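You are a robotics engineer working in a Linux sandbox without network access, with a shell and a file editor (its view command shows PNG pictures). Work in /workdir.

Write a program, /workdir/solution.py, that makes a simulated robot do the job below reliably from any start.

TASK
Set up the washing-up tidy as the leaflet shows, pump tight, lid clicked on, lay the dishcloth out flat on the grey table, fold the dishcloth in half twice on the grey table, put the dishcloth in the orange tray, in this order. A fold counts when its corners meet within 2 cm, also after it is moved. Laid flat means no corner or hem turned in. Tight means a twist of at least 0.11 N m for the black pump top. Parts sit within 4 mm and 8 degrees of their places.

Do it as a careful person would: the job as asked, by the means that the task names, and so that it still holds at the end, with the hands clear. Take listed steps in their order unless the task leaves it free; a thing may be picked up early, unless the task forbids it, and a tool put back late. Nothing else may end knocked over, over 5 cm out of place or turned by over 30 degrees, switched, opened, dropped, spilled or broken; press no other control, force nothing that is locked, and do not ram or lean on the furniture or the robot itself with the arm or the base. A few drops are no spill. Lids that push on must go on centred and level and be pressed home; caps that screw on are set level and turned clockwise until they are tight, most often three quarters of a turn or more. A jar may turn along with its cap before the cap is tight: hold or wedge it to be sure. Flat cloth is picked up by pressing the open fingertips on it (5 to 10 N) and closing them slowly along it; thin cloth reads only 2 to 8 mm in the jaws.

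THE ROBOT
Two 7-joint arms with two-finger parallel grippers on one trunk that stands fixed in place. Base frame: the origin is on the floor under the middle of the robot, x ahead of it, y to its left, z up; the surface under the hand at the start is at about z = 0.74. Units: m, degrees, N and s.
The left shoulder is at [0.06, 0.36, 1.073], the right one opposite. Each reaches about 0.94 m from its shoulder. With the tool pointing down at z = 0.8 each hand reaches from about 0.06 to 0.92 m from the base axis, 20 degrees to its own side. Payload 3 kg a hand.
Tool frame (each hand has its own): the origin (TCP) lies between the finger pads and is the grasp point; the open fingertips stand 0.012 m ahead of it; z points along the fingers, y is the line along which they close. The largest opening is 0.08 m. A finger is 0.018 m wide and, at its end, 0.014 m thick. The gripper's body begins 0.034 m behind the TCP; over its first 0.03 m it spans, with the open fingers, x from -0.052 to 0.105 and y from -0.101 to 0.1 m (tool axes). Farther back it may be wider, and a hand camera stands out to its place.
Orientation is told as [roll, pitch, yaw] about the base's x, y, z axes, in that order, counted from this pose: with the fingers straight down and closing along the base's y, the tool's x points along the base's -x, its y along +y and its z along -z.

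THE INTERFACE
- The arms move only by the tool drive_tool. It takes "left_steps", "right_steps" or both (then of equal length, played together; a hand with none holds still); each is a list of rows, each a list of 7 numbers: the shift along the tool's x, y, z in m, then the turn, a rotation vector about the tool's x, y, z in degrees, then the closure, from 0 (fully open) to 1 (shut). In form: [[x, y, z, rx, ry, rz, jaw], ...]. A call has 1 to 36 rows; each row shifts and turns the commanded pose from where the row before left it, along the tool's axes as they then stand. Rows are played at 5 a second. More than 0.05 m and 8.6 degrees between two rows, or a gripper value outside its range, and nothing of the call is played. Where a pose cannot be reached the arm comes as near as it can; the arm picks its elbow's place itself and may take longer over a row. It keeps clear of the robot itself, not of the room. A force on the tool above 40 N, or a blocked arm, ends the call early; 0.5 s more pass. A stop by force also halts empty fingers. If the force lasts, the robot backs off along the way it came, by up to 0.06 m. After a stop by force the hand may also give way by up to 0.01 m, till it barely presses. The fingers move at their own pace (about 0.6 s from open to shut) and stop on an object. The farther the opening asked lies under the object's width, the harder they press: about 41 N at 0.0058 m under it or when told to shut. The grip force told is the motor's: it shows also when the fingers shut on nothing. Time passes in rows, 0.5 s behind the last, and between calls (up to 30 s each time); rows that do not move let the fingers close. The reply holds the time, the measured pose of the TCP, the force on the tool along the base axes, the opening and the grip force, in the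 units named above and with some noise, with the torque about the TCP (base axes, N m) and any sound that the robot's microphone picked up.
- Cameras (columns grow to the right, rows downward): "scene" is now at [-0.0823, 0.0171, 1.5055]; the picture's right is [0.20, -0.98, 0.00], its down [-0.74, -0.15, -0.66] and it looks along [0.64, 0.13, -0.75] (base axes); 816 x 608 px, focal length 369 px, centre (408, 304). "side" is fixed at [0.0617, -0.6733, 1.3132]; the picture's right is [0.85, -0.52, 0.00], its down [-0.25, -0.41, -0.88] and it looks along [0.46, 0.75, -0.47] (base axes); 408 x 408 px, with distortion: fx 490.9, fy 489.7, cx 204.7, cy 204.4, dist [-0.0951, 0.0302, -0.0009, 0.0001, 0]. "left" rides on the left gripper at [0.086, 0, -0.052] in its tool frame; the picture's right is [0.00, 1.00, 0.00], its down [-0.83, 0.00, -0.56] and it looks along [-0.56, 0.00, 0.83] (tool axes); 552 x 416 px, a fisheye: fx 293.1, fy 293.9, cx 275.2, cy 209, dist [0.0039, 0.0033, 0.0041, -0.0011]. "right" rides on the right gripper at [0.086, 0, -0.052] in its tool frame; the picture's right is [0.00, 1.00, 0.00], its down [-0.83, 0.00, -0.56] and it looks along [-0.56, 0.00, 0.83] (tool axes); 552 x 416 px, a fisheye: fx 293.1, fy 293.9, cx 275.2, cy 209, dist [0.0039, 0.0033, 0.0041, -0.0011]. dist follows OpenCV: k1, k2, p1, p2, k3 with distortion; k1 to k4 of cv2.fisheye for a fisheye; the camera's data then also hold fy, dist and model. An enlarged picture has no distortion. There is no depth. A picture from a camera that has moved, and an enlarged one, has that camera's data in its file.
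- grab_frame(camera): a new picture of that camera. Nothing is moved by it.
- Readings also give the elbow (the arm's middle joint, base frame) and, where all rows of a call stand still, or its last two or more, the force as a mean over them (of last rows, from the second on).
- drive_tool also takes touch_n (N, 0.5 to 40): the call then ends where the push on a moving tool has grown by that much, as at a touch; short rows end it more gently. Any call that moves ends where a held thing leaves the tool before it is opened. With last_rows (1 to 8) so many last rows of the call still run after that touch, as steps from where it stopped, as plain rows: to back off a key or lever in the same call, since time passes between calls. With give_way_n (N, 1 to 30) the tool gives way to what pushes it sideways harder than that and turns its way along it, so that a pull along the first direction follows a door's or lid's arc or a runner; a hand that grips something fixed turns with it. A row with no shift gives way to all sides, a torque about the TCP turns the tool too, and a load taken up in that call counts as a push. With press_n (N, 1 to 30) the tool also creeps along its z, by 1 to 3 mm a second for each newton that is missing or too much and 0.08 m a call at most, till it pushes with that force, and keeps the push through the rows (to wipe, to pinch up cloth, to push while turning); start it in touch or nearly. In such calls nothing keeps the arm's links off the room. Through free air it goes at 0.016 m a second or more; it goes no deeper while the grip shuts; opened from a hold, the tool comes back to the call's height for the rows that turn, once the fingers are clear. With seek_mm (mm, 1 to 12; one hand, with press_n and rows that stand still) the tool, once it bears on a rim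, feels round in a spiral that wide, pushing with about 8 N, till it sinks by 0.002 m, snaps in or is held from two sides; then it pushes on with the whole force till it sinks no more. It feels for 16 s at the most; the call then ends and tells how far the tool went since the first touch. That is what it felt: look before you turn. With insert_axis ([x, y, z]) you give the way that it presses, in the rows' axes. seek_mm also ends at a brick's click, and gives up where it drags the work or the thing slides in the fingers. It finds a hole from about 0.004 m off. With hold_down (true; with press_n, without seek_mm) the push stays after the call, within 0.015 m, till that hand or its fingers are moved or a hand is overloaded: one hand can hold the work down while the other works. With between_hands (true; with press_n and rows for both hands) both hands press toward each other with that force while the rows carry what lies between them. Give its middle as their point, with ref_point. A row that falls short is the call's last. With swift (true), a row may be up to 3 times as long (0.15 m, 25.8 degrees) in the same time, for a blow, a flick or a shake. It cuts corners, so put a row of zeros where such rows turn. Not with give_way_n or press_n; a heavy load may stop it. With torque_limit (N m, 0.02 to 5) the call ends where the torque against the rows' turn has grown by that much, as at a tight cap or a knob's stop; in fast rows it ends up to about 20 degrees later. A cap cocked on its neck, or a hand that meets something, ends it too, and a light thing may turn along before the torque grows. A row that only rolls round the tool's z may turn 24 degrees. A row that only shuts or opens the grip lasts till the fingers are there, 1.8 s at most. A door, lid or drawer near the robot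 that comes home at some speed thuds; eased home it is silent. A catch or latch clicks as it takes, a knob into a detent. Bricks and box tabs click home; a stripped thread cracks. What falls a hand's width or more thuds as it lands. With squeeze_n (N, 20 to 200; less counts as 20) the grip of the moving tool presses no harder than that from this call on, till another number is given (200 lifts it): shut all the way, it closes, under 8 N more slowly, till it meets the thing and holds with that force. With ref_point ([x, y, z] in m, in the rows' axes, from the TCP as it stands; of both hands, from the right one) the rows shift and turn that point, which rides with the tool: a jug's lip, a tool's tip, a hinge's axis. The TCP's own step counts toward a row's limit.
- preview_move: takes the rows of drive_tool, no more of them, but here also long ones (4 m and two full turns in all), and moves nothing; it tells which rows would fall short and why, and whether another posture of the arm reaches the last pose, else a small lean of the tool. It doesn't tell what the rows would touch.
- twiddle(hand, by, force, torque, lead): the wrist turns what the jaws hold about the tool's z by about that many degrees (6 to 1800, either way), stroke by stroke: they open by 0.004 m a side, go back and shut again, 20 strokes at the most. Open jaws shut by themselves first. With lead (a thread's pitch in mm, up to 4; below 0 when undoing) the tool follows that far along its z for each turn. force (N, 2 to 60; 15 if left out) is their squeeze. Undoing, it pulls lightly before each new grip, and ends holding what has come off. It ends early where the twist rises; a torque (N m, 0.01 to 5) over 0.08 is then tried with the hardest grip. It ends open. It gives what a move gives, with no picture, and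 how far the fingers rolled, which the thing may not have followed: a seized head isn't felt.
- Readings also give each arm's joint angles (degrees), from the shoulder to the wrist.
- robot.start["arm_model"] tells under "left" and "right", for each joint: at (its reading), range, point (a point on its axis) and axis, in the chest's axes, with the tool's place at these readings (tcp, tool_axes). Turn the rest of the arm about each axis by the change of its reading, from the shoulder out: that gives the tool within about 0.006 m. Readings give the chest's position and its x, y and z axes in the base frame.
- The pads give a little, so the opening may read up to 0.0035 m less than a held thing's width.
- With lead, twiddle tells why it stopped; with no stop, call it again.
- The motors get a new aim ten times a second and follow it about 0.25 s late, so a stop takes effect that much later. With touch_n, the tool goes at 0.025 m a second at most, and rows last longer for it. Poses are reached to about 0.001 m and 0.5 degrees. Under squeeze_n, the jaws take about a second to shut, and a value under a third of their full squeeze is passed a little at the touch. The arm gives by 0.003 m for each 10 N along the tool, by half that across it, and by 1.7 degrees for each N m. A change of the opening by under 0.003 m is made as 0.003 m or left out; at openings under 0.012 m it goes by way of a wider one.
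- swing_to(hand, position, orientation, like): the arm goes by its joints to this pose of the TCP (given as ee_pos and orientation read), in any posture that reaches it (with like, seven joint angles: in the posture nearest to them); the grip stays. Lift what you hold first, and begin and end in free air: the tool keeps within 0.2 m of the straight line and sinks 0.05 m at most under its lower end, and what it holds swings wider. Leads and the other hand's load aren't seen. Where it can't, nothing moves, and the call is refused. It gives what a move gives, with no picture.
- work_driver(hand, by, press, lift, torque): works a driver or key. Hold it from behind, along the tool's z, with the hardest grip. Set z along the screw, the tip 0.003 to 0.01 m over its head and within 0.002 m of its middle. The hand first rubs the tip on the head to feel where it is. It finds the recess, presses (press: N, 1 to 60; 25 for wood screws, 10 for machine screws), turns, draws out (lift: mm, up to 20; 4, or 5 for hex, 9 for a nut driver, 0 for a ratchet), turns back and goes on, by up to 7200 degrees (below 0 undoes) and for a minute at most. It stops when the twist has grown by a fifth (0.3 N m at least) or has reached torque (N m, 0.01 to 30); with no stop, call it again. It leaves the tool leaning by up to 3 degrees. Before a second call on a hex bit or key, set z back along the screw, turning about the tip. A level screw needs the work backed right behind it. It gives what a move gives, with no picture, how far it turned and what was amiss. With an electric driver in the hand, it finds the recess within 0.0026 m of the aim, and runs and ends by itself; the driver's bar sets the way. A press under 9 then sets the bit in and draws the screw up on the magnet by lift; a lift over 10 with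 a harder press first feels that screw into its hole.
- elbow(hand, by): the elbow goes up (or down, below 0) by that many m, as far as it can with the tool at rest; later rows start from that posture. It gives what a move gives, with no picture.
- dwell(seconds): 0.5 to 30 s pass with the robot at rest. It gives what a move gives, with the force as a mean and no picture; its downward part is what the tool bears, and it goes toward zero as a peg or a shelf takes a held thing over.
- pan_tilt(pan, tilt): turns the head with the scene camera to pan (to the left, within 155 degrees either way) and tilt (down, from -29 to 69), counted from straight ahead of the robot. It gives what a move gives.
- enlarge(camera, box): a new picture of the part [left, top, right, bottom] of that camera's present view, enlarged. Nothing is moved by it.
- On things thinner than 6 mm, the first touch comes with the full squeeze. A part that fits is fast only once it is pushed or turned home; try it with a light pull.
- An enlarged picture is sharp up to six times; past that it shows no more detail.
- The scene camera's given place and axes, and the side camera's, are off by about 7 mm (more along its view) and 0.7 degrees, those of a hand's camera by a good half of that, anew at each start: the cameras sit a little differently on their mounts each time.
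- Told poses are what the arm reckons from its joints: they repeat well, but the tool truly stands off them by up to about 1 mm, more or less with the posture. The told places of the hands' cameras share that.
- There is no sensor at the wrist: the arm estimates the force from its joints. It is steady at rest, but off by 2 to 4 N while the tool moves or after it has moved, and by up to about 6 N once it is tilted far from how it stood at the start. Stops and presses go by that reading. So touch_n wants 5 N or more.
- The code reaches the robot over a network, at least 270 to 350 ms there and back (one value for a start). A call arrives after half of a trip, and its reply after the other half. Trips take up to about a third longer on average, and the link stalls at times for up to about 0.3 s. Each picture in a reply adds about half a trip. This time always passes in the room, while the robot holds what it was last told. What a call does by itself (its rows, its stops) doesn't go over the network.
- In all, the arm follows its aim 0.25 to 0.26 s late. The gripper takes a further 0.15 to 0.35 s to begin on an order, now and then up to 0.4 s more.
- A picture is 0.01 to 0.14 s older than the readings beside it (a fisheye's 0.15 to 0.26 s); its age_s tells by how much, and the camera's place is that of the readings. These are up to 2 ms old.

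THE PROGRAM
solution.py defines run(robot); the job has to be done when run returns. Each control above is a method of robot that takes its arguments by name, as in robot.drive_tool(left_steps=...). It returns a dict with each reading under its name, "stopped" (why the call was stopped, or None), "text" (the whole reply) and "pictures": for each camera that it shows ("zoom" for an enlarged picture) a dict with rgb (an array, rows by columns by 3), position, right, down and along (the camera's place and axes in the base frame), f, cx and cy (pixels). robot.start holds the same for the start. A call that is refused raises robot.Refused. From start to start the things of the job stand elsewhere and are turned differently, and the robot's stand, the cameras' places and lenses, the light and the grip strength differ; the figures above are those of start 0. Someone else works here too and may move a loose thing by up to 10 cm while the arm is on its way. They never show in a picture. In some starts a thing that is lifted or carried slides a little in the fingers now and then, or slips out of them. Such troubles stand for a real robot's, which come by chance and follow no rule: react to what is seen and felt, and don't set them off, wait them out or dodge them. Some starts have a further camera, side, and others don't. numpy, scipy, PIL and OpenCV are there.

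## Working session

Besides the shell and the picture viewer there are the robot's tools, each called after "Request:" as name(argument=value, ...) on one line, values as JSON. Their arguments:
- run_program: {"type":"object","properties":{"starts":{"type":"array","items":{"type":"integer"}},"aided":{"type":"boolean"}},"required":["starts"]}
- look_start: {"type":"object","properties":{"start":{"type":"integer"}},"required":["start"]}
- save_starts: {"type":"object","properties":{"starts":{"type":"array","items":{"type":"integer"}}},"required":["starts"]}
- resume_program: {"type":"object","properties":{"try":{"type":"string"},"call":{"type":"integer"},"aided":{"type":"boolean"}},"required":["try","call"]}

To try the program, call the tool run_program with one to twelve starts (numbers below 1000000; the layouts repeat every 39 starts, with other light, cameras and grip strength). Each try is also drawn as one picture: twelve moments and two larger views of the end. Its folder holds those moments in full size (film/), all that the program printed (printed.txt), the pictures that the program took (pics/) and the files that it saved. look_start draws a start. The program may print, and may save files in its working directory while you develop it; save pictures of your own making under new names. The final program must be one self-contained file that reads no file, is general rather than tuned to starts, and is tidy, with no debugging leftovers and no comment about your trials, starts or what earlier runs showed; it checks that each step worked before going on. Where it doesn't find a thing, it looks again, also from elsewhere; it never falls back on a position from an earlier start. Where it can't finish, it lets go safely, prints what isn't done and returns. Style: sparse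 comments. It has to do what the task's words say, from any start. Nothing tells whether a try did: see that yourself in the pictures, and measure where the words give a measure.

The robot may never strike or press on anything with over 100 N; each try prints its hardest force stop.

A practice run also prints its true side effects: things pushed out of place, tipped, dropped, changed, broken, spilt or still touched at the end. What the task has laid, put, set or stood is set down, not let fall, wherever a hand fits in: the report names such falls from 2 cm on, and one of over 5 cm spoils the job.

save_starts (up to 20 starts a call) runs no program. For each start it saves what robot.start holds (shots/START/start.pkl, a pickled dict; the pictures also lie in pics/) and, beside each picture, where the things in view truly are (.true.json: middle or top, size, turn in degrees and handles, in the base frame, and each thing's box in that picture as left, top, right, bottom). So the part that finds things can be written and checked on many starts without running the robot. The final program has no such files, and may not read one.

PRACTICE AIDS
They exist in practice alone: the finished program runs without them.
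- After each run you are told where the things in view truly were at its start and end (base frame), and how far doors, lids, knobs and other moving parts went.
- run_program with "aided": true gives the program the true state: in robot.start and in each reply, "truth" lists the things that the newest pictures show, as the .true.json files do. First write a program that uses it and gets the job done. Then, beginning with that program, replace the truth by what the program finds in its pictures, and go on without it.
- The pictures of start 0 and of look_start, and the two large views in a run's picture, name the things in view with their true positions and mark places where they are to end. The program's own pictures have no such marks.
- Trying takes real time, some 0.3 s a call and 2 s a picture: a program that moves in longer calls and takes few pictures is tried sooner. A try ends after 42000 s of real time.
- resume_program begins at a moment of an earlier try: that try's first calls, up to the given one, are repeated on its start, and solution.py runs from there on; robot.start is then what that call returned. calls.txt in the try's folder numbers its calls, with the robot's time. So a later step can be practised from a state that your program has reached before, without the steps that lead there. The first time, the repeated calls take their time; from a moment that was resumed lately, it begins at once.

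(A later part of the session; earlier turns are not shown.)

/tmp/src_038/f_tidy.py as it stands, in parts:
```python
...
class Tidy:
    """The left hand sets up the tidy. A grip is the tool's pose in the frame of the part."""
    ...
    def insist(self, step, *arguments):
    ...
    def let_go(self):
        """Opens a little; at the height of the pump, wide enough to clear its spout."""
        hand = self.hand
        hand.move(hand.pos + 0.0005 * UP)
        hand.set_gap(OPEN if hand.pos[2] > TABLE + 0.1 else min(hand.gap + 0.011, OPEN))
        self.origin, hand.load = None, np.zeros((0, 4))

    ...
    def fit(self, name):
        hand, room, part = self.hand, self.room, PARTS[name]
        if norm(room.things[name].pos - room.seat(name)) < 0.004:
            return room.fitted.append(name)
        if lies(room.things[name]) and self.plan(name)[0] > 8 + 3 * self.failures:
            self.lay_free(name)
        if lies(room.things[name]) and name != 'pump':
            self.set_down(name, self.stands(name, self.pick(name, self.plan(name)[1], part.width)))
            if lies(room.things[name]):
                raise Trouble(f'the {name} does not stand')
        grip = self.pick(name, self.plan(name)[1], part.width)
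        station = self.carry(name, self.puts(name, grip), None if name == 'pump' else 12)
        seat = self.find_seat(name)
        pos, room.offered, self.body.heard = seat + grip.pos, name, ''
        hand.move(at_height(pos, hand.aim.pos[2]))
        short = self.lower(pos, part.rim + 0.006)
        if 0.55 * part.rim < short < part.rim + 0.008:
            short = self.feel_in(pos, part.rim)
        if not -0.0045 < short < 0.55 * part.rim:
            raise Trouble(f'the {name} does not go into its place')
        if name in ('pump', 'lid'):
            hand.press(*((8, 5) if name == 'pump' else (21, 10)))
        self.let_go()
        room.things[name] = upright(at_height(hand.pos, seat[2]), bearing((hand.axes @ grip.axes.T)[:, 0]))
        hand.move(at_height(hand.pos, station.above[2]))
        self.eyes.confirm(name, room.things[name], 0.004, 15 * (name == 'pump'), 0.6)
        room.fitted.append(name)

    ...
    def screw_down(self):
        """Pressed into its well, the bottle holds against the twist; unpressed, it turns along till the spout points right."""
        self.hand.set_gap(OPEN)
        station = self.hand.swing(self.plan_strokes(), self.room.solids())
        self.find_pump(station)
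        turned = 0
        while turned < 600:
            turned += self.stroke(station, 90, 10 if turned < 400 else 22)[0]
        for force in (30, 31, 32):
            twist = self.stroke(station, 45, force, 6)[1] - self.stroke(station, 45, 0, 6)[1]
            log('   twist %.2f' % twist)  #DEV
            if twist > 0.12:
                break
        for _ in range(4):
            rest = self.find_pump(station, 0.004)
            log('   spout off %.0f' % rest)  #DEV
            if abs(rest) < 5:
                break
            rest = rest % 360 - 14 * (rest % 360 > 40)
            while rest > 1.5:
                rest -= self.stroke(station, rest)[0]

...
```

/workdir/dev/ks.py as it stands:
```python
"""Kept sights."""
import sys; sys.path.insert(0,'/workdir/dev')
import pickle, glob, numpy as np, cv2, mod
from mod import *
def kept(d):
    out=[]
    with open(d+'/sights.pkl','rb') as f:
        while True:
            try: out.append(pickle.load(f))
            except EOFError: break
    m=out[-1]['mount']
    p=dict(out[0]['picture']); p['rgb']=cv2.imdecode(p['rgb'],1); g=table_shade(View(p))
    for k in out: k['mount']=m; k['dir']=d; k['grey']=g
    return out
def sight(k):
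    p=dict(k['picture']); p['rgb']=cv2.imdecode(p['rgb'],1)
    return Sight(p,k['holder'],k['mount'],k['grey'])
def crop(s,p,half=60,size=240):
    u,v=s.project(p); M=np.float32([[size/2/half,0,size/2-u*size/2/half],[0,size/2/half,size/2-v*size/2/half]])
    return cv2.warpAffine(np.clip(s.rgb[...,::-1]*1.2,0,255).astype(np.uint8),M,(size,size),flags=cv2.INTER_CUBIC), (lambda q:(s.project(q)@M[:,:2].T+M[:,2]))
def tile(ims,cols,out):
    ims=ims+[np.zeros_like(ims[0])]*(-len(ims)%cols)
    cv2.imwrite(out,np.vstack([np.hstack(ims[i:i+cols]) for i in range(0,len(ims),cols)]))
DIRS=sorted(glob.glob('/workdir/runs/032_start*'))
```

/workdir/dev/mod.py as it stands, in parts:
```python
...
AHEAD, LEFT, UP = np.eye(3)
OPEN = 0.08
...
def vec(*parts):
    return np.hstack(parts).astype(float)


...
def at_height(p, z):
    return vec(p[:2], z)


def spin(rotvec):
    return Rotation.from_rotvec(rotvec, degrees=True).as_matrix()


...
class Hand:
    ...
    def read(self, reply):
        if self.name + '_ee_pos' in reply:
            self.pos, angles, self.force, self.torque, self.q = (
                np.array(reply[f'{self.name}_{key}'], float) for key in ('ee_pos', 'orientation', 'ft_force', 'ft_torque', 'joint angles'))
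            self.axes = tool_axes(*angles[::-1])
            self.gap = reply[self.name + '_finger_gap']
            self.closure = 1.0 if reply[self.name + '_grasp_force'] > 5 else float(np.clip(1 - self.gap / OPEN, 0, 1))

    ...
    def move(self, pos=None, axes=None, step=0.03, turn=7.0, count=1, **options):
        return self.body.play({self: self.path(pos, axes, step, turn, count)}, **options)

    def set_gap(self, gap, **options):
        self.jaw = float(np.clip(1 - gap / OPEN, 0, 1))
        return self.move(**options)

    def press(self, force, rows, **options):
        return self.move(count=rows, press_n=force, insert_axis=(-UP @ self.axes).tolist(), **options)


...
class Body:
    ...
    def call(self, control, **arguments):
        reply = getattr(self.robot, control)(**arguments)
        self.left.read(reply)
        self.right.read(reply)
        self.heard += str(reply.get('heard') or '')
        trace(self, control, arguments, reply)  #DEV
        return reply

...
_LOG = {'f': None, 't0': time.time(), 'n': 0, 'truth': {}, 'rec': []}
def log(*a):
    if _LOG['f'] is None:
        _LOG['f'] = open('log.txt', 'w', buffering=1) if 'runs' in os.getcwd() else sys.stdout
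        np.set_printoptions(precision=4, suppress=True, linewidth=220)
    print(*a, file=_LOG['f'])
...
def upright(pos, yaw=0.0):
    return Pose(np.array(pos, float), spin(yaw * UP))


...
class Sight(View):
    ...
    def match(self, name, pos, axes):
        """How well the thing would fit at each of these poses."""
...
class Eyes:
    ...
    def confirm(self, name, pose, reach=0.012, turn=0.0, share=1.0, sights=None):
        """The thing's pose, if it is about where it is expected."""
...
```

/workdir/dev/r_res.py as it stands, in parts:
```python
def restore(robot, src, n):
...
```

```bash
cd /workdir; sed -n '156,224p' runs/038_start171/log.txt | cut -c1-200; cat > dev/z16.py <<'E'
from ks import *
K=kept('/workdir/runs/038_start171')
print([(i,k['n'],k['wide'],round(k['gap'],3)) for i,k in enumerate(K)][:30])
ks=[k for k in K if k['wide'] and 0.03<k['gap']<0.035]
print([(k['n'],k['truth'].get('pump'),k['tcp']) for k in ks])
E
cd dev; python3 z16.py
```

```text
   SEEN bottle well fit 0.73 at [0.6615 0.3517 0.74  ] yaw 0 moved [-0.1 -0.2] err [-0.2 -0.4] true yaw 93 tilt 0 foot 0.740
  #82 t232.1 drive[1]  L[0.6615,0.3514,0.9337] o[-0.1,0.0,-139.8] F[-0.2,-1.1,-2.0] T[0.22,-0.17,0.13] g0.0476  
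  #83 t236.6 drive[4] {'touch_n': 8} L[0.6616,0.3514,0.8424] o[-0.1,0.0,-139.9] F[1.2,0.6,-1.3] T[-0.09,0.09,0.1] g0.0476  
  #84 t238.6 drive[6] {'touch_n': 6} L[0.6617,0.3514,0.8245] o[-0.1,0.0,-139.9] F[0.9,1.4,-0.4] T[-0.1,0.16,0.22] g0.0476 STOP:row 6 (left hand): touch 
   short by 0.0045
  #85 t239.8 drive[1]  L[0.6617,0.3514,0.8245] o[-0.1,0.0,-139.8] F[0.9,1.4,-0.7] T[-0.11,0.16,0.22] g0.0476  
  #86 t241.2 drive[1]  L[0.6617,0.3522,0.8244] o[-0.1,0.0,-139.8] F[1.3,1.0,-0.3] T[-0.05,0.13,0.16] g0.0585  
  #87 t242.9 drive[4]  L[0.6611,0.3527,0.9334] o[-0.1,0.0,-139.8] F[0.8,1.3,-2.3] T[-0.09,-0.02,-0.03] g0.0585  
  #88 t-1.0 grab_ {'camera': 'left'}   
   SEEN bottle fit 1.76 at [0.6622 0.3521 0.746 ] yaw 30 moved [ 0.5 -0.1] err [1.2 0.1] true yaw -35 tilt 0 foot 0.746
PLAN pump 1.8 0.0 0.066 room 0.0042 0.0407
  #89 t245.5 drive[1]  L[0.6612,0.3525,0.9337] o[-0.1,0.0,-139.8] F[0.8,1.3,-1.4] T[-0.1,-0.07,-0.03] g0.0534  
  #90 t247.3 swing  L[0.5392,0.3655,0.9319] o[0.1,-0.1,-161.4] F[1.1,1.7,-0.5] T[-0.03,0.05,0.0] g0.0534  
  #91 t250.3 drive[2] {'touch_n': 8} L[0.5393,0.3649,0.8821] o[0.1,-0.2,-161.3] F[-0.1,-0.4,-1.7] T[0.09,0.07,0.09] g0.0534  
  #92 t-1.0 grab_ {'camera': 'left'}   
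   SEEN pump fit 1.21 at [0.5388 0.3634 0.746 ] yaw -165 moved [-0.4 -1.7] err [-0.4 -0.8] true yaw -72 tilt 0 foot 0.746
  #93 t252.1 drive[1]  L[0.5388,0.364,0.8714] o[0.1,-0.2,-165.1] F[0.2,1.5,-1.2] T[-0.26,-0.1,0.06] g0.0534  
  #94 t255.4 drive[3] {'touch_n': 8} L[0.5392,0.3634,0.8123] o[0.1,-0.1,-165.0] F[0.0,0.7,-0.9] T[-0.06,-0.01,0.09] g0.0534  
  #95 t257.7 drive[1]  L[0.5392,0.3635,0.8124] o[0.1,-0.1,-165.0] F[0.1,0.7,-0.9] T[-0.06,0.0,0.08] g0.0331  
   gap 0.0331
  #96 t259.8 drive[6]  L[0.5381,0.3636,0.9325] o[0.1,-0.1,-165.0] F[-0.6,0.6,-2.4] T[-0.17,-0.17,0.01] g0.0331  
  #97 t261.8 swing  L[0.6618,0.352,0.9414] o[0.0,0.2,-170.0] F[0.8,0.2,-2.1] T[-0.1,0.02,0.13] g0.0331  
  #98 t-1.0 grab_ {'camera': 'left'}   
   SEEN bottle fit 1.67 at [0.6619 0.3514 0.746 ] yaw 30 moved [ 0.2 -0.8] err [ 0.9 -0.6] true yaw -35 tilt 0 foot 0.746
  #99 t263.5 drive[1]  L[0.6615,0.3518,0.9419] o[0.0,0.2,-170.0] F[0.7,0.5,-2.3] T[-0.14,0.05,0.12] g0.0331  
  #100 t267.4 drive[3] {'touch_n': 8} L[0.6618,0.3521,0.8672] o[0.0,0.2,-170.0] F[-0.3,1.7,-1.0] T[-0.16,-0.15,0.12] g0.0331  
  #101 t269.3 drive[5] {'touch_n': 6} L[0.6625,0.3519,0.8584] o[0.0,0.2,-170.0] F[0.0,1.1,0.7] T[-0.21,0.03,-0.03] g0.0331 STOP:row 5 (left hand): touch 
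   short by 0.0064
  #102 t271.5 drive[7] {'touch_n': 6} L[0.6628,0.3521,0.8583] o[0.0,0.2,-170.0] F[0.9,1.0,0.5] T[-0.12,0.02,0.04] g0.0331 STOP:row 7 (left hand): touch 
  #103 t273.8 drive[7] {'touch_n': 6} L[0.6606,0.3525,0.8571] o[-0.1,0.3,-169.9] F[-0.2,1.2,-0.8] T[-0.16,-0.11,0.17] g0.0331 STOP:row 7 (left hand): touch 
  #104 t276.0 drive[7] {'touch_n': 6} L[0.6621,0.3517,0.8587] o[0.0,-0.2,-170.0] F[1.8,0.4,0.2] T[0.01,0.18,-0.02] g0.0331 STOP:row 7 (left hand): touch 
  #105 t278.3 drive[7] {'touch_n': 6} L[0.6612,0.3523,0.8578] o[-0.1,-0.2,-170.0] F[0.1,0.8,-0.7] T[-0.14,-0.06,0.01] g0.0331 STOP:row 7 (left hand): touch 
  #106 t280.6 drive[7] {'touch_n': 6} L[0.6622,0.3532,0.8589] o[0.2,0.0,-170.0] F[1.0,1.1,-1.7] T[-0.18,0.02,0.05] g0.0331 STOP:row 7 (left hand): touch 
  #107 t282.7 drive[7] {'touch_n': 6} L[0.6605,0.3521,0.8575] o[0.2,0.0,-170.0] F[1.3,1.1,-1.6] T[-0.11,-0.03,0.11] g0.0331 STOP:row 6 (left hand): touch 
  #108 t284.9 drive[7] {'touch_n': 6} L[0.6637,0.3512,0.8591] o[0.2,0.0,-170.0] F[1.8,1.5,-2.1] T[-0.15,-0.01,-0.02] g0.0331 STOP:row 7 (left hand): touch 
  #109 t287.1 drive[7] {'touch_n': 6} L[0.6639,0.3526,0.8581] o[0.2,0.0,-170.0] F[2.4,0.9,-1.3] T[-0.11,0.12,0.04] g0.0331 STOP:row 7 (left hand): touch 
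  #110 t289.3 drive[7] {'touch_n': 6} L[0.6604,0.3513,0.8598] o[0.2,0.1,-170.0] F[3.2,0.7,-1.8] T[-0.03,0.08,0.02] g0.0331 STOP:row 7 (left hand): touch 
  #111 t291.4 drive[7] {'touch_n': 6} L[0.6592,0.3531,0.8604] o[0.1,0.1,-170.0] F[1.3,0.9,-2.3] T[-0.01,-0.09,0.02] g0.0331 STOP:row 6 (left hand): touch 
  #112 t293.6 drive[7] {'touch_n': 6} L[0.6638,0.3527,0.8582] o[0.2,0.0,-170.0] F[-0.5,0.5,-0.2] T[-0.11,-0.1,0.08] g0.0331 STOP:row 7 (left hand): touch 
  #113 t295.7 drive[7] {'touch_n': 6} L[0.6601,0.3522,0.8599] o[0.2,0.0,-170.0] F[1.7,0.4,-0.7] T[0.05,0.09,0.1] g0.0331 STOP:row 6 (left hand): touch 
  #114 t297.9 drive[7] {'touch_n': 6} L[0.6617,0.35,0.8591] o[0.2,0.1,-170.0] F[2.5,1.5,-0.3] T[-0.1,0.0,0.06] g0.0331 STOP:row 7 (left hand): touch 
  #115 t300.2 drive[7] {'touch_n': 6} L[0.6617,0.3539,0.8589] o[0.3,0.1,-170.0] F[1.7,1.2,-2.1] T[-0.14,0.09,-0.01] g0.0331 STOP:row 7 (left hand): touch 
  #116 t302.2 drive[7] {'touch_n': 6} L[0.6626,0.3502,0.8586] o[-0.2,0.1,-170.0] F[-1.0,0.6,-2.2] T[0.01,-0.12,0.02] g0.0331 STOP:row 6 (left hand): touch 
  #117 t304.4 drive[7] {'touch_n': 6} L[0.6599,0.3546,0.8599] o[-0.2,0.2,-170.0] F[2.2,1.8,-1.1] T[-0.25,0.05,0.02] g0.0331 STOP:row 6 (left hand): touch 
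  #118 t306.7 drive[7] {'touch_n': 6} L[0.6632,0.3547,0.8584] o[-0.1,0.1,-170.0] F[1.3,1.1,-2.0] T[-0.19,0.0,0.16] g0.0331 STOP:row 7 (left hand): touch 
  #119 t308.6 drive[7] {'touch_n': 6} L[0.6607,0.3497,0.86] o[-0.2,0.1,-170.0] F[1.1,1.9,-1.3] T[-0.25,0.02,0.06] g0.0331 STOP:row 5 (left hand): touch 
  #120 t310.8 drive[7] {'touch_n': 6} L[0.6652,0.3519,0.8579] o[-0.2,0.1,-170.0] F[0.2,0.6,-2.5] T[-0.07,0.06,0.03] g0.0331 STOP:row 7 (left hand): touch 
  #121 t313.1 drive[7] {'touch_n': 6} L[0.6654,0.3528,0.8584] o[-0.1,0.1,-170.0] F[-0.7,0.9,-2.0] T[-0.11,-0.1,0.0] g0.0331 STOP:row 7 (left hand): touch 
  #122 t315.3 drive[7] {'touch_n': 6} L[0.6579,0.3506,0.8606] o[-0.1,0.2,-170.0] F[0.3,0.3,-1.1] T[-0.01,-0.04,0.08] g0.0331 STOP:row 6 (left hand): touch 
  #123 t317.4 drive[7] {'touch_n': 6} L[0.6583,0.3531,0.8606] o[-0.1,0.2,-170.0] F[1.6,-0.6,-1.5] T[0.05,0.0,0.02] g0.0331 STOP:row 6 (left hand): touch 
  #124 t319.7 drive[7] {'touch_n': 6} L[0.6653,0.3525,0.8586] o[-0.2,0.1,-170.0] F[0.4,1.8,-0.1] T[-0.25,-0.06,0.05] g0.0331 STOP:row 6 (left hand): touch 
  #125 t321.9 drive[7] {'touch_n': 6} L[0.6591,0.3515,0.8605] o[-0.2,0.2,-170.0] F[1.3,2.8,-0.1] T[-0.15,-0.02,0.02] g0.0331 STOP:row 6 (left hand): touch 
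  #126 t324.2 drive[7] {'touch_n': 6} L[0.6638,0.3509,0.8582] o[-0.2,0.1,-170.0] F[0.4,2.0,-0.3] T[-0.24,0.0,0.12] g0.0331 STOP:row 7 (left hand): touch 
  #127 t326.4 drive[7] {'touch_n': 6} L[0.6643,0.3544,0.8596] o[-0.2,0.1,-170.0] F[1.9,3.1,-0.8] T[-0.34,0.09,-0.02] g0.0331 STOP:row 7 (left hand): touch 
  #128 t328.5 drive[7] {'touch_n': 6} L[0.6588,0.3495,0.8605] o[0.0,0.1,-170.0] F[1.6,1.8,-1.1] T[-0.2,-0.09,0.1] g0.0331 STOP:row 6 (left hand): touch 
  #129 t330.6 drive[7] {'touch_n': 6} L[0.6592,0.3544,0.8606] o[0.0,0.1,-170.0] F[0.5,0.8,-3.2] T[-0.12,-0.2,0.0] g0.0331 STOP:row 6 (left hand): touch 
  #130 t333.1 drive[7] {'touch_n': 6} L[0.6632,0.3498,0.8589] o[0.0,0.1,-170.0] F[0.3,1.2,-1.6] T[-0.12,-0.08,0.02] g0.0331 STOP:row 6 (left hand): touch 
  #131 t335.3 drive[7] {'touch_n': 6} L[0.6602,0.3551,0.8602] o[0.0,0.2,-170.0] F[2.1,-0.4,-0.8] T[0.1,0.03,0.06] g0.0331 STOP:row 6 (left hand): touch 
TROUBLE the pump does not go into its place
  #132 t336.4 drive[1]  L[0.6602,0.355,0.8601] o[0.0,0.2,-170.0] F[2.1,-0.4,-0.4] T[0.1,0.02,0.08] g0.0331  
  #133 t337.7 drive[2]  L[0.6598,0.3542,0.91] o[-0.1,0.0,-170.0] F[1.3,0.5,-2.4] T[-0.05,0.1,0.03] g0.0331  
  #134 t339.7 swing  L[0.5387,0.3637,0.9319] o[-0.2,0.0,-165.0] F[1.0,0.8,-1.0] T[-0.01,0.12,0.12] g0.0331  
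  #135 t343.8 drive[4] {'touch_n': 8} L[0.539,0.3635,0.8613] o[-0.2,0.0,-165.1] F[-0.7,0.6,-1.3] T[-0.04,-0.02,0.11] g0.0331 STOP:row 3 (left hand): touch 
   short by 0.0493
  #136 t344.9 drive[1]  L[0.5392,0.3637,0.8622] o[-0.2,0.0,-165.1] F[0.5,0.6,-2.3] T[0.01,0.04,0.1] g0.0331  
  #137 t346.5 drive[1]  L[0.5392,0.3635,0.8621] o[0.1,0.0,-165.0] F[0.6,0.5,-2.2] T[-0.07,0.16,0.06] g0.0800  
  #138 t348.2 drive[4]  L[0.5389,0.3636,0.9396] o[0.1,0.0,-165.1] F[0.7,0.9,-2.1] T[-0.08,0.08,0.01] g0.0800  
  #139 t352.8 swing  L[0.5722,0.2672,1.1601] o[0.0,22.0,-30.1] F[1.0,1.1,-1.4] T[0.01,0.08,-0.02] g0.0800  
  #140 t-1.0 enlar {'camera': 'left', 'box': [110, 0, 440, 295]}   {'1.20 times; it has an f, cx and cy of its own': ''}
[(0, 3, False, 0.08), (1, 5, False, 0.08), (2, 7, False, 0.08), (3, 9, False, 0.08), (4, 11, False, 0.08), (5, 13, False, 0.08), (6, 17, True, 0.07), (7, 27, False, 0.08), (8, 29, False, 0.08), (9, 31, False, 0.08), (10, 35, True, 0.07), (11, 47, False, 0.06), (12, 49, False, 0.06), (13, 51, False, 0.06), (14, 55, True, 0.069), (15, 67, False, 0.06), (16, 69, False, 0.06), (17, 71, False, 0.06), (18, 75, True, 0.07), (19, 81, True, 0.048), (20, 88, True, 0.059), (21, 92, True, 0.053), (22, 98, True, 0.033), (23, 140, False, 0.08), (24, 142, False, 0.08), (25, 144, False, 0.08), (26, 149, False, 0.08), (27, 151, False, 0.08), (28, 153, False, 0.08), (29, 158, False, 0.08)]
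[(98, {'name': 'black pump top', 'centre': [0.654, 0.35, 0.921], 'size': [0.034, 0.051, 0.09], 'yaw': -78.0, 'tilt': 0, 'foot_top_z': [0.875, 0.966]}, array([0.6618, 0.352 , 0.9414]))]
```

```bash
cd /workdir; cat > dev/ps.py <<'E'
import re,glob,sys
for f in sorted(glob.glob('/workdir/runs/0[23]*_start*/log.txt')):
    L=open(f).read().split('\n'); out=[]
    for i,l in enumerate(L):
        if re.match(r'\s+gap 0.03[23]',l) and any('SEEN pump' in x for x in L[i-6:i]):
            seg=L[i:i+60]; s=[x for x in seg[:14] if 'short by' in x]; b=[x for x in seg[:8] if 'SEEN bottle' in x]
            if not s or not b: continue
            n=0
            for x in seg[seg.index(s[0])+1:]:
                if 'drive[7]' in x: n+=1
                else: break
            pl=[x for x in L[:i] if x.startswith('PLAN pump')][-1].split()
            out.append('%s(%d) p%s %s'%(s[0].split()[-1],n,pl[3],re.search(r'err (\[.*?\])',b[0]).group(1)))
    if out and float(out[0].split('(')[0])>0.002: print(f.split('/')[3],out)
    elif out: print(out[0].split('(')[0],end=' ')
E
python3 dev/ps.py; cat > dev/z16.py <<'E'
from ks import *
K=kept('/workdir/runs/038_start171')
p=vec(0.661,0.352,0.84)
tile([crop(sight(K[i]),p,70,500)[0] for i in (20,22)]+[crop(sight(K[i]),p-0.03*UP,50,500)[0] for i in (24,)],3,'/tmp/a.png')
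print(K[24]['truth']['bottle'],K[22]['truth']['bottle'])
E
cd dev; python3 z16.py
```

```text
0.0001 0.0013 026_start47 ['0.0085(0) p-55.0 [-0.8  0.5]']
026_start50 ['0.0093(0) p-55.0 [-0.8 -0.9]']
026_start51 ['0.0078(0) p-45.0 [-0.9 -2.3]']
026_start52 ['0.0092(0) p-45.0 [1.4 1.5]']
0.0002 0.0004 027_start42 ['0.0076(2) p-45.0 [ 0.9 -0.3]']
027_start43 ['0.0391(0) p-45.0 [-2.   2.4]', '0.0388(0) p-45.0 [-1.4  2.5]', '0.0085(6) p-55.0 [-2.4  1.1]']
027_start45 ['0.0087(2) p-45.0 [0.4 0.7]']
0.0012 027_start48 ['0.0094(17) p-45.0 [-0.   0.3]']
027_start49 ['0.0084(6) p0.0 [0.7 1. ]']
027_start50 ['0.0072(1) p-55.0 [ 3.1 -1.2]']
0.0017 027_start52 ['0.0095(1) p-45.0 [-0.   0.9]']
027_start55 ['0.0083(6) p-45.0 [-1.3  0.2]']
030_start42 ['0.0078(2) p-45.0 [ 0.9 -0.4]']
0.0015 030_start51 ['0.0090(5) p-45.0 [-0.5 -3.4]']
0.0018 030_start55 ['0.0095(6) p-45.0 [-0.6  0. ]']
030_start84 ['0.0099(13) p-45.0 [-0.6 -0. ]']
0.0003 030_start93 ['0.0062(1) p0.0 [ 0.5 -0.3]']
031_start118 ['0.0077(3) p-45.0 [ 3.4 -2.3]']
031_start119 ['0.0087(6) p-55.0 [-0.7 -2.8]']
031_start121 ['0.0418(0) p65.0 [-13.9  -9.5]', '0.0430(0) p65.0 [ -9.1 -13.9]', '0.0428(0) p65.0 [-15.2  -8.2]', '0.0418(0) p65.0 [-14.   -9.9]', '0.0431(0) p65.0 [ -6.9 -15. ]', '0.0431(0) p65.0 [ -7.  -15.1]']
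031_start125 ['0.0417(0) p-65.0 [ 0.5 -0.2]', '0.0082(7) p-65.0 [-0.5  0.2]']
031_start126 ['0.0082(1) p-45.0 [-1.5  1.8]']
031_start129 ['0.0094(6) p-45.0 [-0.3 -1.8]']
031_start134 ['0.0083(5) p-45.0 [-0.5  2.5]']
031_start90 ['0.0075(3) p-45.0 [-1.3 -3.2]']
-0.0000 0.0015 0.0015 034_start2070 ['0.0070(2) p-45.0 [ 2.2 -0.8]']
034_start2071 ['0.0062(4) p65.0 [5.1 0.5]']
0.0015 034_start2073 ['0.0078(6) p-45.0 [-0.5  1.3]']
0.0010 034_start2075 ['0.0072(2) p-55.0 [3.2 0.1]']
0.0002 034_start2079 ['0.0081(17) p-45.0 [-0.7 -1.4]']
0.0008 038_start158 ['0.0079(4) p-55.0 [-0.8 -1. ]']
038_start161 ['0.0097(10) p-45.0 [0. 2.]']
0.0010 038_start164 ['0.0078(2) p-55.0 [1.8 1.7]']
0.0004 -0.0000 038_start168 ['0.0090(5) p-45.0 [-0.5 -2.2]']
038_start171 ['0.0064(30) p0.0 [ 0.9 -0.6]']
038_start173 ['0.0085(5) p-45.0 [-1.5 -0.7]']
{'name': 'brown soap bottle', 'centre': [0.66, 0.351, 0.795], 'size': [0.05, 0.05, 0.098], 'yaw': -32.0, 'tilt': 0, 'foot_top_z': [0.746, 0.844]} {'name': 'brown soap bottle', 'centre': [0.661, 0.352, 0.795], 'size': [0.05, 0.05, 0.098], 'yaw': -35.0, 'tilt': 0, 'foot_top_z': [0.746, 0.844]}
```

View /tmp/a.png

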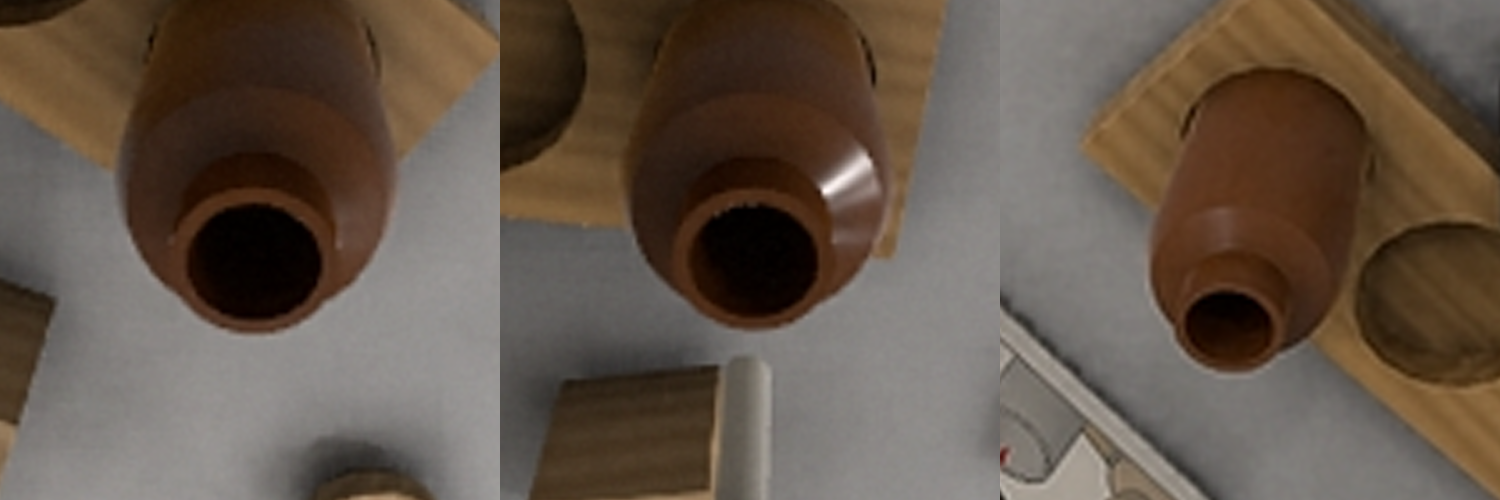

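```bash
cd /workdir; cat dev/r_res.py dev/res.txt; cat dev/b.sh; grep -n "" runs/038_start171/calls.txt | sed -n '170,178p' | cut -c1-150; grep -n -E "swing|set_gap" runs/038_start171/calls.txt | cut -c1-120 | sed -n '28,42p'; sed -n 1,60p dev/told.py
```

```text
def restore(robot, src, n):
    resumed(robot)
    K = []
    with open('/workdir/runs/%s/sights.pkl' % src, 'rb') as f:
        with suppress(EOFError):
            while True: K.append(pickle.load(f))
    K = [k for k in K if k['n'] <= n]
    body, room = Body(robot), Room()
    eyes = Eyes(body, room); k = K[-1]
    eyes.mount, eyes.grey, room.things, (room.front, room.wall), room.fitted = k['mount'], k['grey'], {a: Pose(*b) for a, b in k['things'].items()}, k['edges'], k['fitted']
    return body, room, eyes
SHOTS = []
def peek(body, hand, text):
    r = body.call('grab_frame', camera='scene'); C = true_cloth()[0]
    im = np.asarray(body.call('grab_frame', camera=hand.name)['pictures'][hand.name]['rgb'], np.uint8)[150:400, 130:420, ::-1].copy()
    cv2.putText(im, text, (5, 20), 0, 0.6, (0, 255, 255), 2); SHOTS.append(im)
    ims = SHOTS + [0 * im] * (-len(SHOTS) % 6); cv2.imwrite('/tmp/peek.png', np.vstack([np.hstack(ims[i:i + 6]) for i in range(0, len(ims), 6)]))
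    print(text, 'gap %.1f' % (1000 * hand.gap), ' '.join('(%.0f %.0f %.0f)' % tuple(1000 * c) for c in (C - hand.pos) @ hand.axes), 'z', np.round(1000 * (C[:, 2] - TABLE)), 'max %.0f' % (1000 * norm(C[:, None] - C).max()))
_perform = Crew.perform
def perform(self, plan, first, last=None, **options):
    hand = next(iter(plan)); last = last or len(plan[hand].steps); stopped = False
    cuts = [first] + [c for c in CUTS if first < c < last] + [last]
    for a, b in zip(cuts, cuts[1:]):
        stopped = stopped or _perform(self, plan, a, b, **options)
        if b in CUTS: peek(self.body, hand, str(b))
    return stopped
Crew.perform = perform
def run(robot):
    src, n, CUTS[:] = open('/workdir/dev/res.txt').read().split()[0], int(open('/workdir/dev/res.txt').read().split()[1]), map(int, open('/workdir/dev/res.txt').read().split()[2:])
    body, room, eyes = restore(robot, src, n)
    body.call('grab_frame', camera='scene'); C = true_cloth()[0]
    room.cloth = balls(C.mean(0) + (0.1, 0, 0), 0.02)
    w = Laundry(body, room, eyes); w.home = room.things['tray']
    quad = w.look().quad(); quad = np.roll(quad, -quad[:, 0].argmin(), 0); quad[0, 0] = min(quad[0, 0], room.front - 0.008 - w.overhang)
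    w.check_shape(w.lay_in(quad))
    C = true_cloth()[0]; print('end', np.round(1000 * (C - C.mean(0))).tolist(), 'max %.0f' % (1000 * norm(C[:, None] - C).max()))
CUTS = []
035_start1055 191 8 12 20
cd /workdir
if [ "$1" = final ]; then python3 dev/build.py final src/a_core.py src/b_room.py src/c_view.py src/e_sheet.py src/d_parts.py src/f_tidy.py src/g_courses.py src/g_laundry.py src/h_run.py
else python3 dev/build.py $2 src/a_core.py src/b_room.py src/c_view.py dev/told.py src/e_sheet.py src/d_parts.py src/f_tidy.py src/g_courses.py src/g_laundry.py src/h_run.py dev/$1.py; fi
170:170 444.7 s swing_to
171:171 445.1 s enlarge
172:172 458.0 s drive_tool
173:173 459.1 s drive_tool
174:174 460.1 s drive_tool
175:175 463.3 s swing_to
176:176 463.7 s enlarge
177:177 466.8 s swing_to
178:178 467.1 s enlarge
141:141 356.2 s swing_to
143:143 361.7 s swing_to
148:148 381.0 s swing_to
150:150 384.4 s swing_to
152:152 389.9 s swing_to
157:157 407.6 s swing_to
159:159 411.0 s swing_to
161:161 416.5 s swing_to
166:166 435.8 s swing_to
168:168 439.2 s swing_to
170:170 444.7 s swing_to
175:175 463.3 s swing_to
177:177 466.8 s swing_to
179:179 472.2 s swing_to
184:184 491.6 s swing_to
NAMES = {'tidy base': 'base', 'brown soap bottle': 'bottle', 'black pump top': 'pump', 'pump block': 'block', 'brush dish': 'dish',
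         'round pot brush': 'brush', 'steel tin': 'tin', 'wooden tin lid': 'lid', 'orange tray': 'tray', 'tidy leaflet': 'leaflet'}


def told(name, pose, fit, guess=None):
    t = {NAMES.get(k): v for k, v in _LOG['truth'].items()}.get('base' if 'well' in name else name)
    s = '   SEEN %s fit %.2f at %s yaw %.0f' % (name, fit, pose.pos.round(4), bearing(pose.axes[:, 0 if pose.axes[2, 2] > 0.7 else 2]))
    if guess is not None: s += ' moved %s' % ((pose.pos - guess.pos)[:2] * 1000).round(1)
    if t:
        c = np.array(t['centre'])
        if 'well' in name: c = c + WELLS[name.split()[0]][0] * heading(t['yaw'])
        p = on(pose, (0.0085, 0, 0.045)) if name == 'pump' else pose.pos
        s += ' err %s true yaw %.0f tilt %.0f foot %.3f' % (((p - c)[:2] * 1000).round(1), t['yaw'], t['tilt'], t['foot_top_z'][0])
    log(s)


def true_cloth():
    c = _LOG['truth'].get('dishcloth')
    return (np.array(c['own_corners']), c['lies_open'], c['top_z']) if c else (np.zeros((4, 3)), 0, 0)


def told_cloth(outline):
    C, op, top = true_cloth()
    _LOG['pic'] = _LOG.get('pic', 0) + 1
    D = norm(C[:, None] - C) * 1000
    log('CLOTH %d share %.2f open %.2f top %.0f' % (_LOG['pic'], outline.share, op, 1000 * (top - TABLE)), ' '.join('(%3.0f %4.0f %2.0f)' % tuple(q) for q in 1000 * (C - TABLE * UP)),
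        '| %.0f %.0f %.0f %.0f max %.0f' % (D[0, 1], D[1, 2], D[2, 3], D[3, 0], D.max()), '' if outline.whole else 'CUT')
    if 'runs' not in os.getcwd(): return
    im = np.clip(outline.image[..., ::-1] * 1.3, 0, 255).astype(np.uint8).copy()
    px = lambda p: (int((outline.grid[0, 0, 1] - p[1]) * 1000), int((outline.grid[0, 0, 0] - p[0]) * 1000))
    if op:
        for i, c in enumerate(C): cv2.circle(im, px(c), 2, (0, 0, 255), -1); cv2.putText(im, str(i), px(c), 0, 0.6, (0, 255, 255))
    _LOG['im'], _LOG['px'] = im, px
    mark()


def mark(*points, text=''):
    if 'im' not in _LOG: return
    for p in points: cv2.circle(_LOG['im'], _LOG['px'](p), 9, (255, 0, 255), 2)
    if text: _LOG['line'] = (_LOG['pic'], _LOG['line'][1] + 1 if _LOG.get('line', (0,))[0] == _LOG['pic'] else 0); cv2.putText(_LOG['im'], text, (80, 520 - 26 * _LOG['line'][1]), 0, 0.8, (0, 255, 255), 2)
    cv2.imwrite('top%02d.jpg' % _LOG['pic'], _LOG['im'][70:530, 70:530])


def told_offer(quad, count, goal):
    C = true_cloth()[0]
    near = [C[norm((C - q)[:, :2]).argmin()] for q in quad[:count]]
    log('   offer off', np.round((quad[:count, 0] - goal[0]) * 1000, 1), 'y %.0f' % (1000 * (quad[:count, 1].mean() - goal[1])), 'true - seen', [np.round((c - q) * 1000).tolist() for c, q in zip(near, quad)])
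```

```bash
cd /workdir; sed -n '1,11p' dev/r_res.py > dev/r_exp.py; cat >> dev/r_exp.py <<'E'
def run(robot):
    body, room, eyes = restore(robot, '038_start171', 131)
    hand = body.left; hand.jaw = 1.0
    def show(text):
        body.call('grab_frame', camera='left'); t = _LOG['truth']
        p, b = t['black pump top'], t['brown soap bottle']
        print(text, 'gap', hand.gap, 'tcp', hand.pos, 'pump', p['centre'], p['yaw'], p['tilt'], p['foot_top_z'], 'bottle', b['centre'], b['tilt'])
    show('stuck')
    seat = room.seat('pump'); pos = seat + 0.066 * UP
    hand.move(at_height(pos, hand.pos[2] + 0.001)); show('centred')
    hand.set_gap(0.045); show('open')
    hand.set_gap(0); show('shut')
    hand.set_gap(OPEN); show('open')
    hand.move(axes=spin(80 * UP) @ hand.aim.axes, turn=8.4); hand.set_gap(0); show('shut across')
    hand.set_gap(OPEN); show('open')
E
sh dev/b.sh r_exp
```

```text
(no output)
```

Request:
resume_program(try="038_start171", call=131, aided=true)

```text
start 171: the program ran to its end; ended at 352 s after 14 calls; force stops 0; side effects: none; picture: runs/039_start171/film.png
truly, at the start (base frame, m): tidy base middle [0.658, 0.422, 0.751], turned 93.0 degrees; brown soap bottle middle [0.677, 0.209, 0.789], turned 122.0 degrees; brush dish middle [0.359, 0.453, 0.754], turned -62.0 degrees; steel tin middle [0.353, 0.243, 0.777], turned -118.0 degrees; round pot brush middle [0.458, 0.33, 0.772], turned 173.0 degrees; black pump top middle [0.531, 0.362, 0.791], turned -72.0 degrees; wooden tin lid middle [0.568, 0.229, 0.748], turned -129.0 degrees; dishcloth middle [0.588, -0.006, 0.758], its own corners [[0.544, 0.007, 0.741], [0.516, -0.059, 0.758], [0.601, -0.106, 0.745], [0.689, 0.097, 0.741]], 32%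 lying open; grey table top [0.648, 0.09, 0.74], turned -90.0 degrees; tray top [0.559, -0.179, 0.744], turned -90.0 degrees; pump block middle [0.54, 0.365, 0.768], turned -72.0 degrees; orange tray middle [0.559, -0.179, 0.751], turned -90.0 degrees
truly, at the end (base frame, m): tidy base middle [0.658, 0.422, 0.751], turned 93.0 degrees; brown soap bottle middle [0.663, 0.351, 0.795], turned -30.0 degrees; brush dish middle [0.359, 0.453, 0.754], turned -62.0 degrees; steel tin middle [0.353, 0.243, 0.777], turned -118.0 degrees; round pot brush middle [0.458, 0.33, 0.772], turned 173.0 degrees; black pump top middle [0.655, 0.347, 0.831], turned -66.0 degrees; wooden tin lid middle [0.568, 0.229, 0.748], turned -129.0 degrees; dishcloth middle [0.588, -0.006, 0.758], its own corners [[0.544, 0.007, 0.741], [0.516, -0.059, 0.758], [0.601, -0.106, 0.745], [0.689, 0.097, 0.741]], 32% lying open; grey table top [0.648, 0.09, 0.74], turned -90.0 degrees; tray top [0.559, -0.179, 0.744], turned -90.0 degrees; pump block middle [0.54, 0.365, 0.768], turned -72.0 degrees; tidy leaflet middle [0.862, 0.232, 0.873], turned -93.0 degrees; drip stand insert middle [0.774, -0.635, 0.937], turned -90.0 degrees; drip stand middle [0.779, -0.635, 0.926], turned -90.0 degrees
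stuck gap 0.0331 tcp [0.6603 0.355  0.8603] pump [0.65, 0.352, 0.841] -74.0 11 [0.792, 0.89] bottle [0.657, 0.352, 0.797] 5
centred gap 0.0331 tcp [0.6608 0.3521 0.8609] pump [0.651, 0.349, 0.842] -74.0 12 [0.793, 0.891] bottle [0.657, 0.35, 0.796] 4
open gap 0.0452 tcp [0.661  0.3522 0.8613] pump [0.654, 0.349, 0.839] -73.0 11 [0.789, 0.889] bottle [0.661, 0.351, 0.795] 0
shut gap 0.0331 tcp [0.661  0.3522 0.8612] pump [0.654, 0.349, 0.839] -73.0 11 [0.789, 0.889] bottle [0.661, 0.351, 0.795] 0
open gap 0.08 tcp [0.661  0.3522 0.8613] pump [0.654, 0.349, 0.839] -73.0 11 [0.789, 0.889] bottle [0.661, 0.351, 0.795] 0
shut across gap 0.0335 tcp [0.6613 0.3525 0.8621] pump [0.652, 0.348, 0.838] -70.0 9 [0.789, 0.887] bottle [0.659, 0.351, 0.795] 0
open gap 0.0796 tcp [0.6614 0.3523 0.8609] pump [0.655, 0.347, 0.831] -66.0 0 [0.786, 0.876] bottle [0.663, 0.351, 0.795] 0
```

```bash
cd /workdir; python3 - <<'E'
p='src/f_tidy.py'; s=open(p).read()
s=s.replace('''        if not -0.0045 < short < 0.55 * part.rim:
''','''        # A pump that stays cocked on the neck comes level under the grips that screw it down.
        if not -0.0045 < short < (part.rim + 0.005 if name == 'pump' else 0.55 * part.rim):
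''')
s=s.replace('''        while turned < 600:
            turned += self.stroke(station, 90, 10 if turned < 400 else 22)[0]''','''        while turned < 700:
            turned += self.stroke(station, 90, 10 if turned < 500 else 22)[0]''')
open(p,'w').write(s)
E
sed -n '1,11p' dev/r_res.py > dev/r_exp.py; cat >> dev/r_exp.py <<'E'
def run(robot):
    body, room, eyes = restore(robot, '038_start171', 131)
    hand = body.left; hand.jaw = 1.0
    def show(text):
        body.call('grab_frame', camera='left'); t = _LOG['truth']
        p, b = t['black pump top'], t['brown soap bottle']
        print(text, 'tcp', hand.pos, 'pump', p['centre'], p['yaw'], p['tilt'], p['foot_top_z'], 'bottle', b['centre'], b['yaw'], b['tilt'])
    self = Tidy(body, room, eyes); seat = room.seat('pump'); name = 'pump'; room.offered = name
    hand.press(8, 5); self.let_go()
    room.things[name] = upright(at_height(hand.pos, seat[2]), -170)
    hand.move(at_height(hand.pos, 0.942)); show('left')
    try: eyes.confirm(name, room.things[name], 0.004, 15, 0.6)
    except Trouble as t: print(t)
    room.fitted.append(name)
    stroke = self.stroke
    def spy(*a):
        r = stroke(*a); show('stroke %.0f %.2f' % r); return r
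    self.stroke = spy
    self.insist(self.screw_down)
E
sh dev/b.sh r_exp
```

```text
(no output)
```

Request:
resume_program(try="038_start171", call=131, aided=true)

```text
start 171: the program ran to its end; ended at 557 s after 134 calls; force stops 0; side effects: none; picture: runs/040_start171/film.png
truly, at the start (base frame, m): tidy base middle [0.658, 0.422, 0.751], turned 93.0 degrees; brown soap bottle middle [0.677, 0.209, 0.789], turned 122.0 degrees; brush dish middle [0.359, 0.453, 0.754], turned -62.0 degrees; steel tin middle [0.353, 0.243, 0.777], turned -118.0 degrees; round pot brush middle [0.458, 0.33, 0.772], turned 173.0 degrees; black pump top middle [0.531, 0.362, 0.791], turned -72.0 degrees; wooden tin lid middle [0.568, 0.229, 0.748], turned -129.0 degrees; dishcloth middle [0.588, -0.006, 0.758], its own corners [[0.544, 0.007, 0.741], [0.516, -0.059, 0.758], [0.601, -0.106, 0.745], [0.689, 0.097, 0.741]], 32% lying open; grey table top [0.648, 0.09, 0.74], turned -90.0 degrees; tray top [0.559, -0.179, 0.744], turned -90.0 degrees; pump block middle [0.54, 0.365, 0.768], turned -72.0 degrees; orange tray middle [0.559, -0.179, 0.751], turned -90.0 degrees
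truly, at the end (base frame, m): tidy base middle [0.657, 0.424, 0.751], turned 92.0 degrees; brown soap bottle middle [0.66, 0.354, 0.795], turned 15.0 degrees; brush dish middle [0.359, 0.453, 0.754], turned -62.0 degrees; steel tin middle [0.353, 0.243, 0.777], turned -118.0 degrees; round pot brush middle [0.458, 0.33, 0.772], turned 173.0 degrees; black pump top middle [0.668, 0.354, 0.827], turned 88.0 degrees; wooden tin lid middle [0.568, 0.229, 0.748], turned -129.0 degrees; dishcloth middle [0.588, -0.006, 0.758], its own corners [[0.544, 0.007, 0.741], [0.516, -0.059, 0.758], [0.601, -0.106, 0.745], [0.689, 0.097, 0.741]], 32% lying open; grey table top [0.648, 0.09, 0.74], turned -90.0 degrees; tray top [0.559, -0.179, 0.744], turned -90.0 degrees; pump block middle [0.54, 0.365, 0.768], turned -72.0 degrees; tidy leaflet middle [0.862, 0.232, 0.873], turned -93.0 degrees; drip stand insert middle [0.774, -0.635, 0.937], turned -90.0 degrees; drip stand middle [0.779, -0.635, 0.926], turned -90.0 degrees
left tcp [0.6589 0.3551 0.94  ] pump [0.656, 0.35, 0.839] -72.0 13 [0.789, 0.889] bottle [0.662, 0.352, 0.795] -31.0 0
stroke 70 0.15 tcp [0.66   0.3541 0.8513] pump [0.653, 0.359, 0.831] -139.0 0 [0.786, 0.876] bottle [0.658, 0.352, 0.795] -32.0 0
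stroke 90 -0.05 tcp [0.6601 0.3538 0.8518] pump [0.665, 0.359, 0.83] 131.0 0 [0.785, 0.875] bottle [0.659, 0.354, 0.795] -36.0 0
stroke 90 0.04 tcp [0.6601 0.3536 0.8511] pump [0.665, 0.349, 0.83] 41.0 0 [0.785, 0.875] bottle [0.66, 0.355, 0.795] -37.0 0
stroke 90 0.08 tcp [0.6599 0.354  0.8519] pump [0.653, 0.349, 0.829] -48.0 0 [0.784, 0.874] bottle [0.66, 0.355, 0.795] -38.0 0
stroke 90 -0.04 tcp [0.66   0.3535 0.8518] pump [0.654, 0.361, 0.828] -138.0 0 [0.783, 0.873] bottle [0.66, 0.355, 0.795] -39.0 0
stroke 90 0.03 tcp [0.6598 0.3538 0.8522] pump [0.667, 0.36, 0.827] 128.0 0 [0.782, 0.872] bottle [0.66, 0.355, 0.795] -43.0 0
stroke 90 0.12 tcp [0.6597 0.3539 0.852 ] pump [0.666, 0.348, 0.827] 38.0 0 [0.782, 0.872] bottle [0.66, 0.354, 0.795] -45.0 0
stroke 90 0.26 tcp [0.6599 0.3539 0.8521] pump [0.652, 0.348, 0.827] -51.0 0 [0.782, 0.872] bottle [0.659, 0.353, 0.795] -124.0 0
stroke 45 0.14 tcp [0.6602 0.3541 0.8523] pump [0.652, 0.352, 0.827] -87.0 0 [0.782, 0.872] bottle [0.661, 0.353, 0.795] -160.0 0
stroke 45 0.05 tcp [0.66   0.3542 0.8523] pump [0.653, 0.359, 0.827] -132.0 0 [0.782, 0.872] bottle [0.659, 0.353, 0.795] 155.0 0
stroke 45 0.21 tcp [0.6603 0.3541 0.8523] pump [0.659, 0.362, 0.827] -177.0 0 [0.782, 0.872] bottle [0.659, 0.354, 0.795] 110.0 0
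stroke 45 0.03 tcp [0.6604 0.3539 0.8525] pump [0.665, 0.36, 0.827] 138.0 0 [0.782, 0.872] bottle [0.659, 0.354, 0.795] 65.0 0
stroke 32 -0.11 tcp [0.6604 0.3537 0.8524] pump [0.668, 0.357, 0.827] 105.0 0 [0.782, 0.872] bottle [0.66, 0.355, 0.795] 32.0 0
stroke 18 -0.02 tcp [0.6602 0.3542 0.8521] pump [0.668, 0.354, 0.827] 88.0 0 [0.782, 0.872] bottle [0.66, 0.354, 0.795] 15.0 0
```

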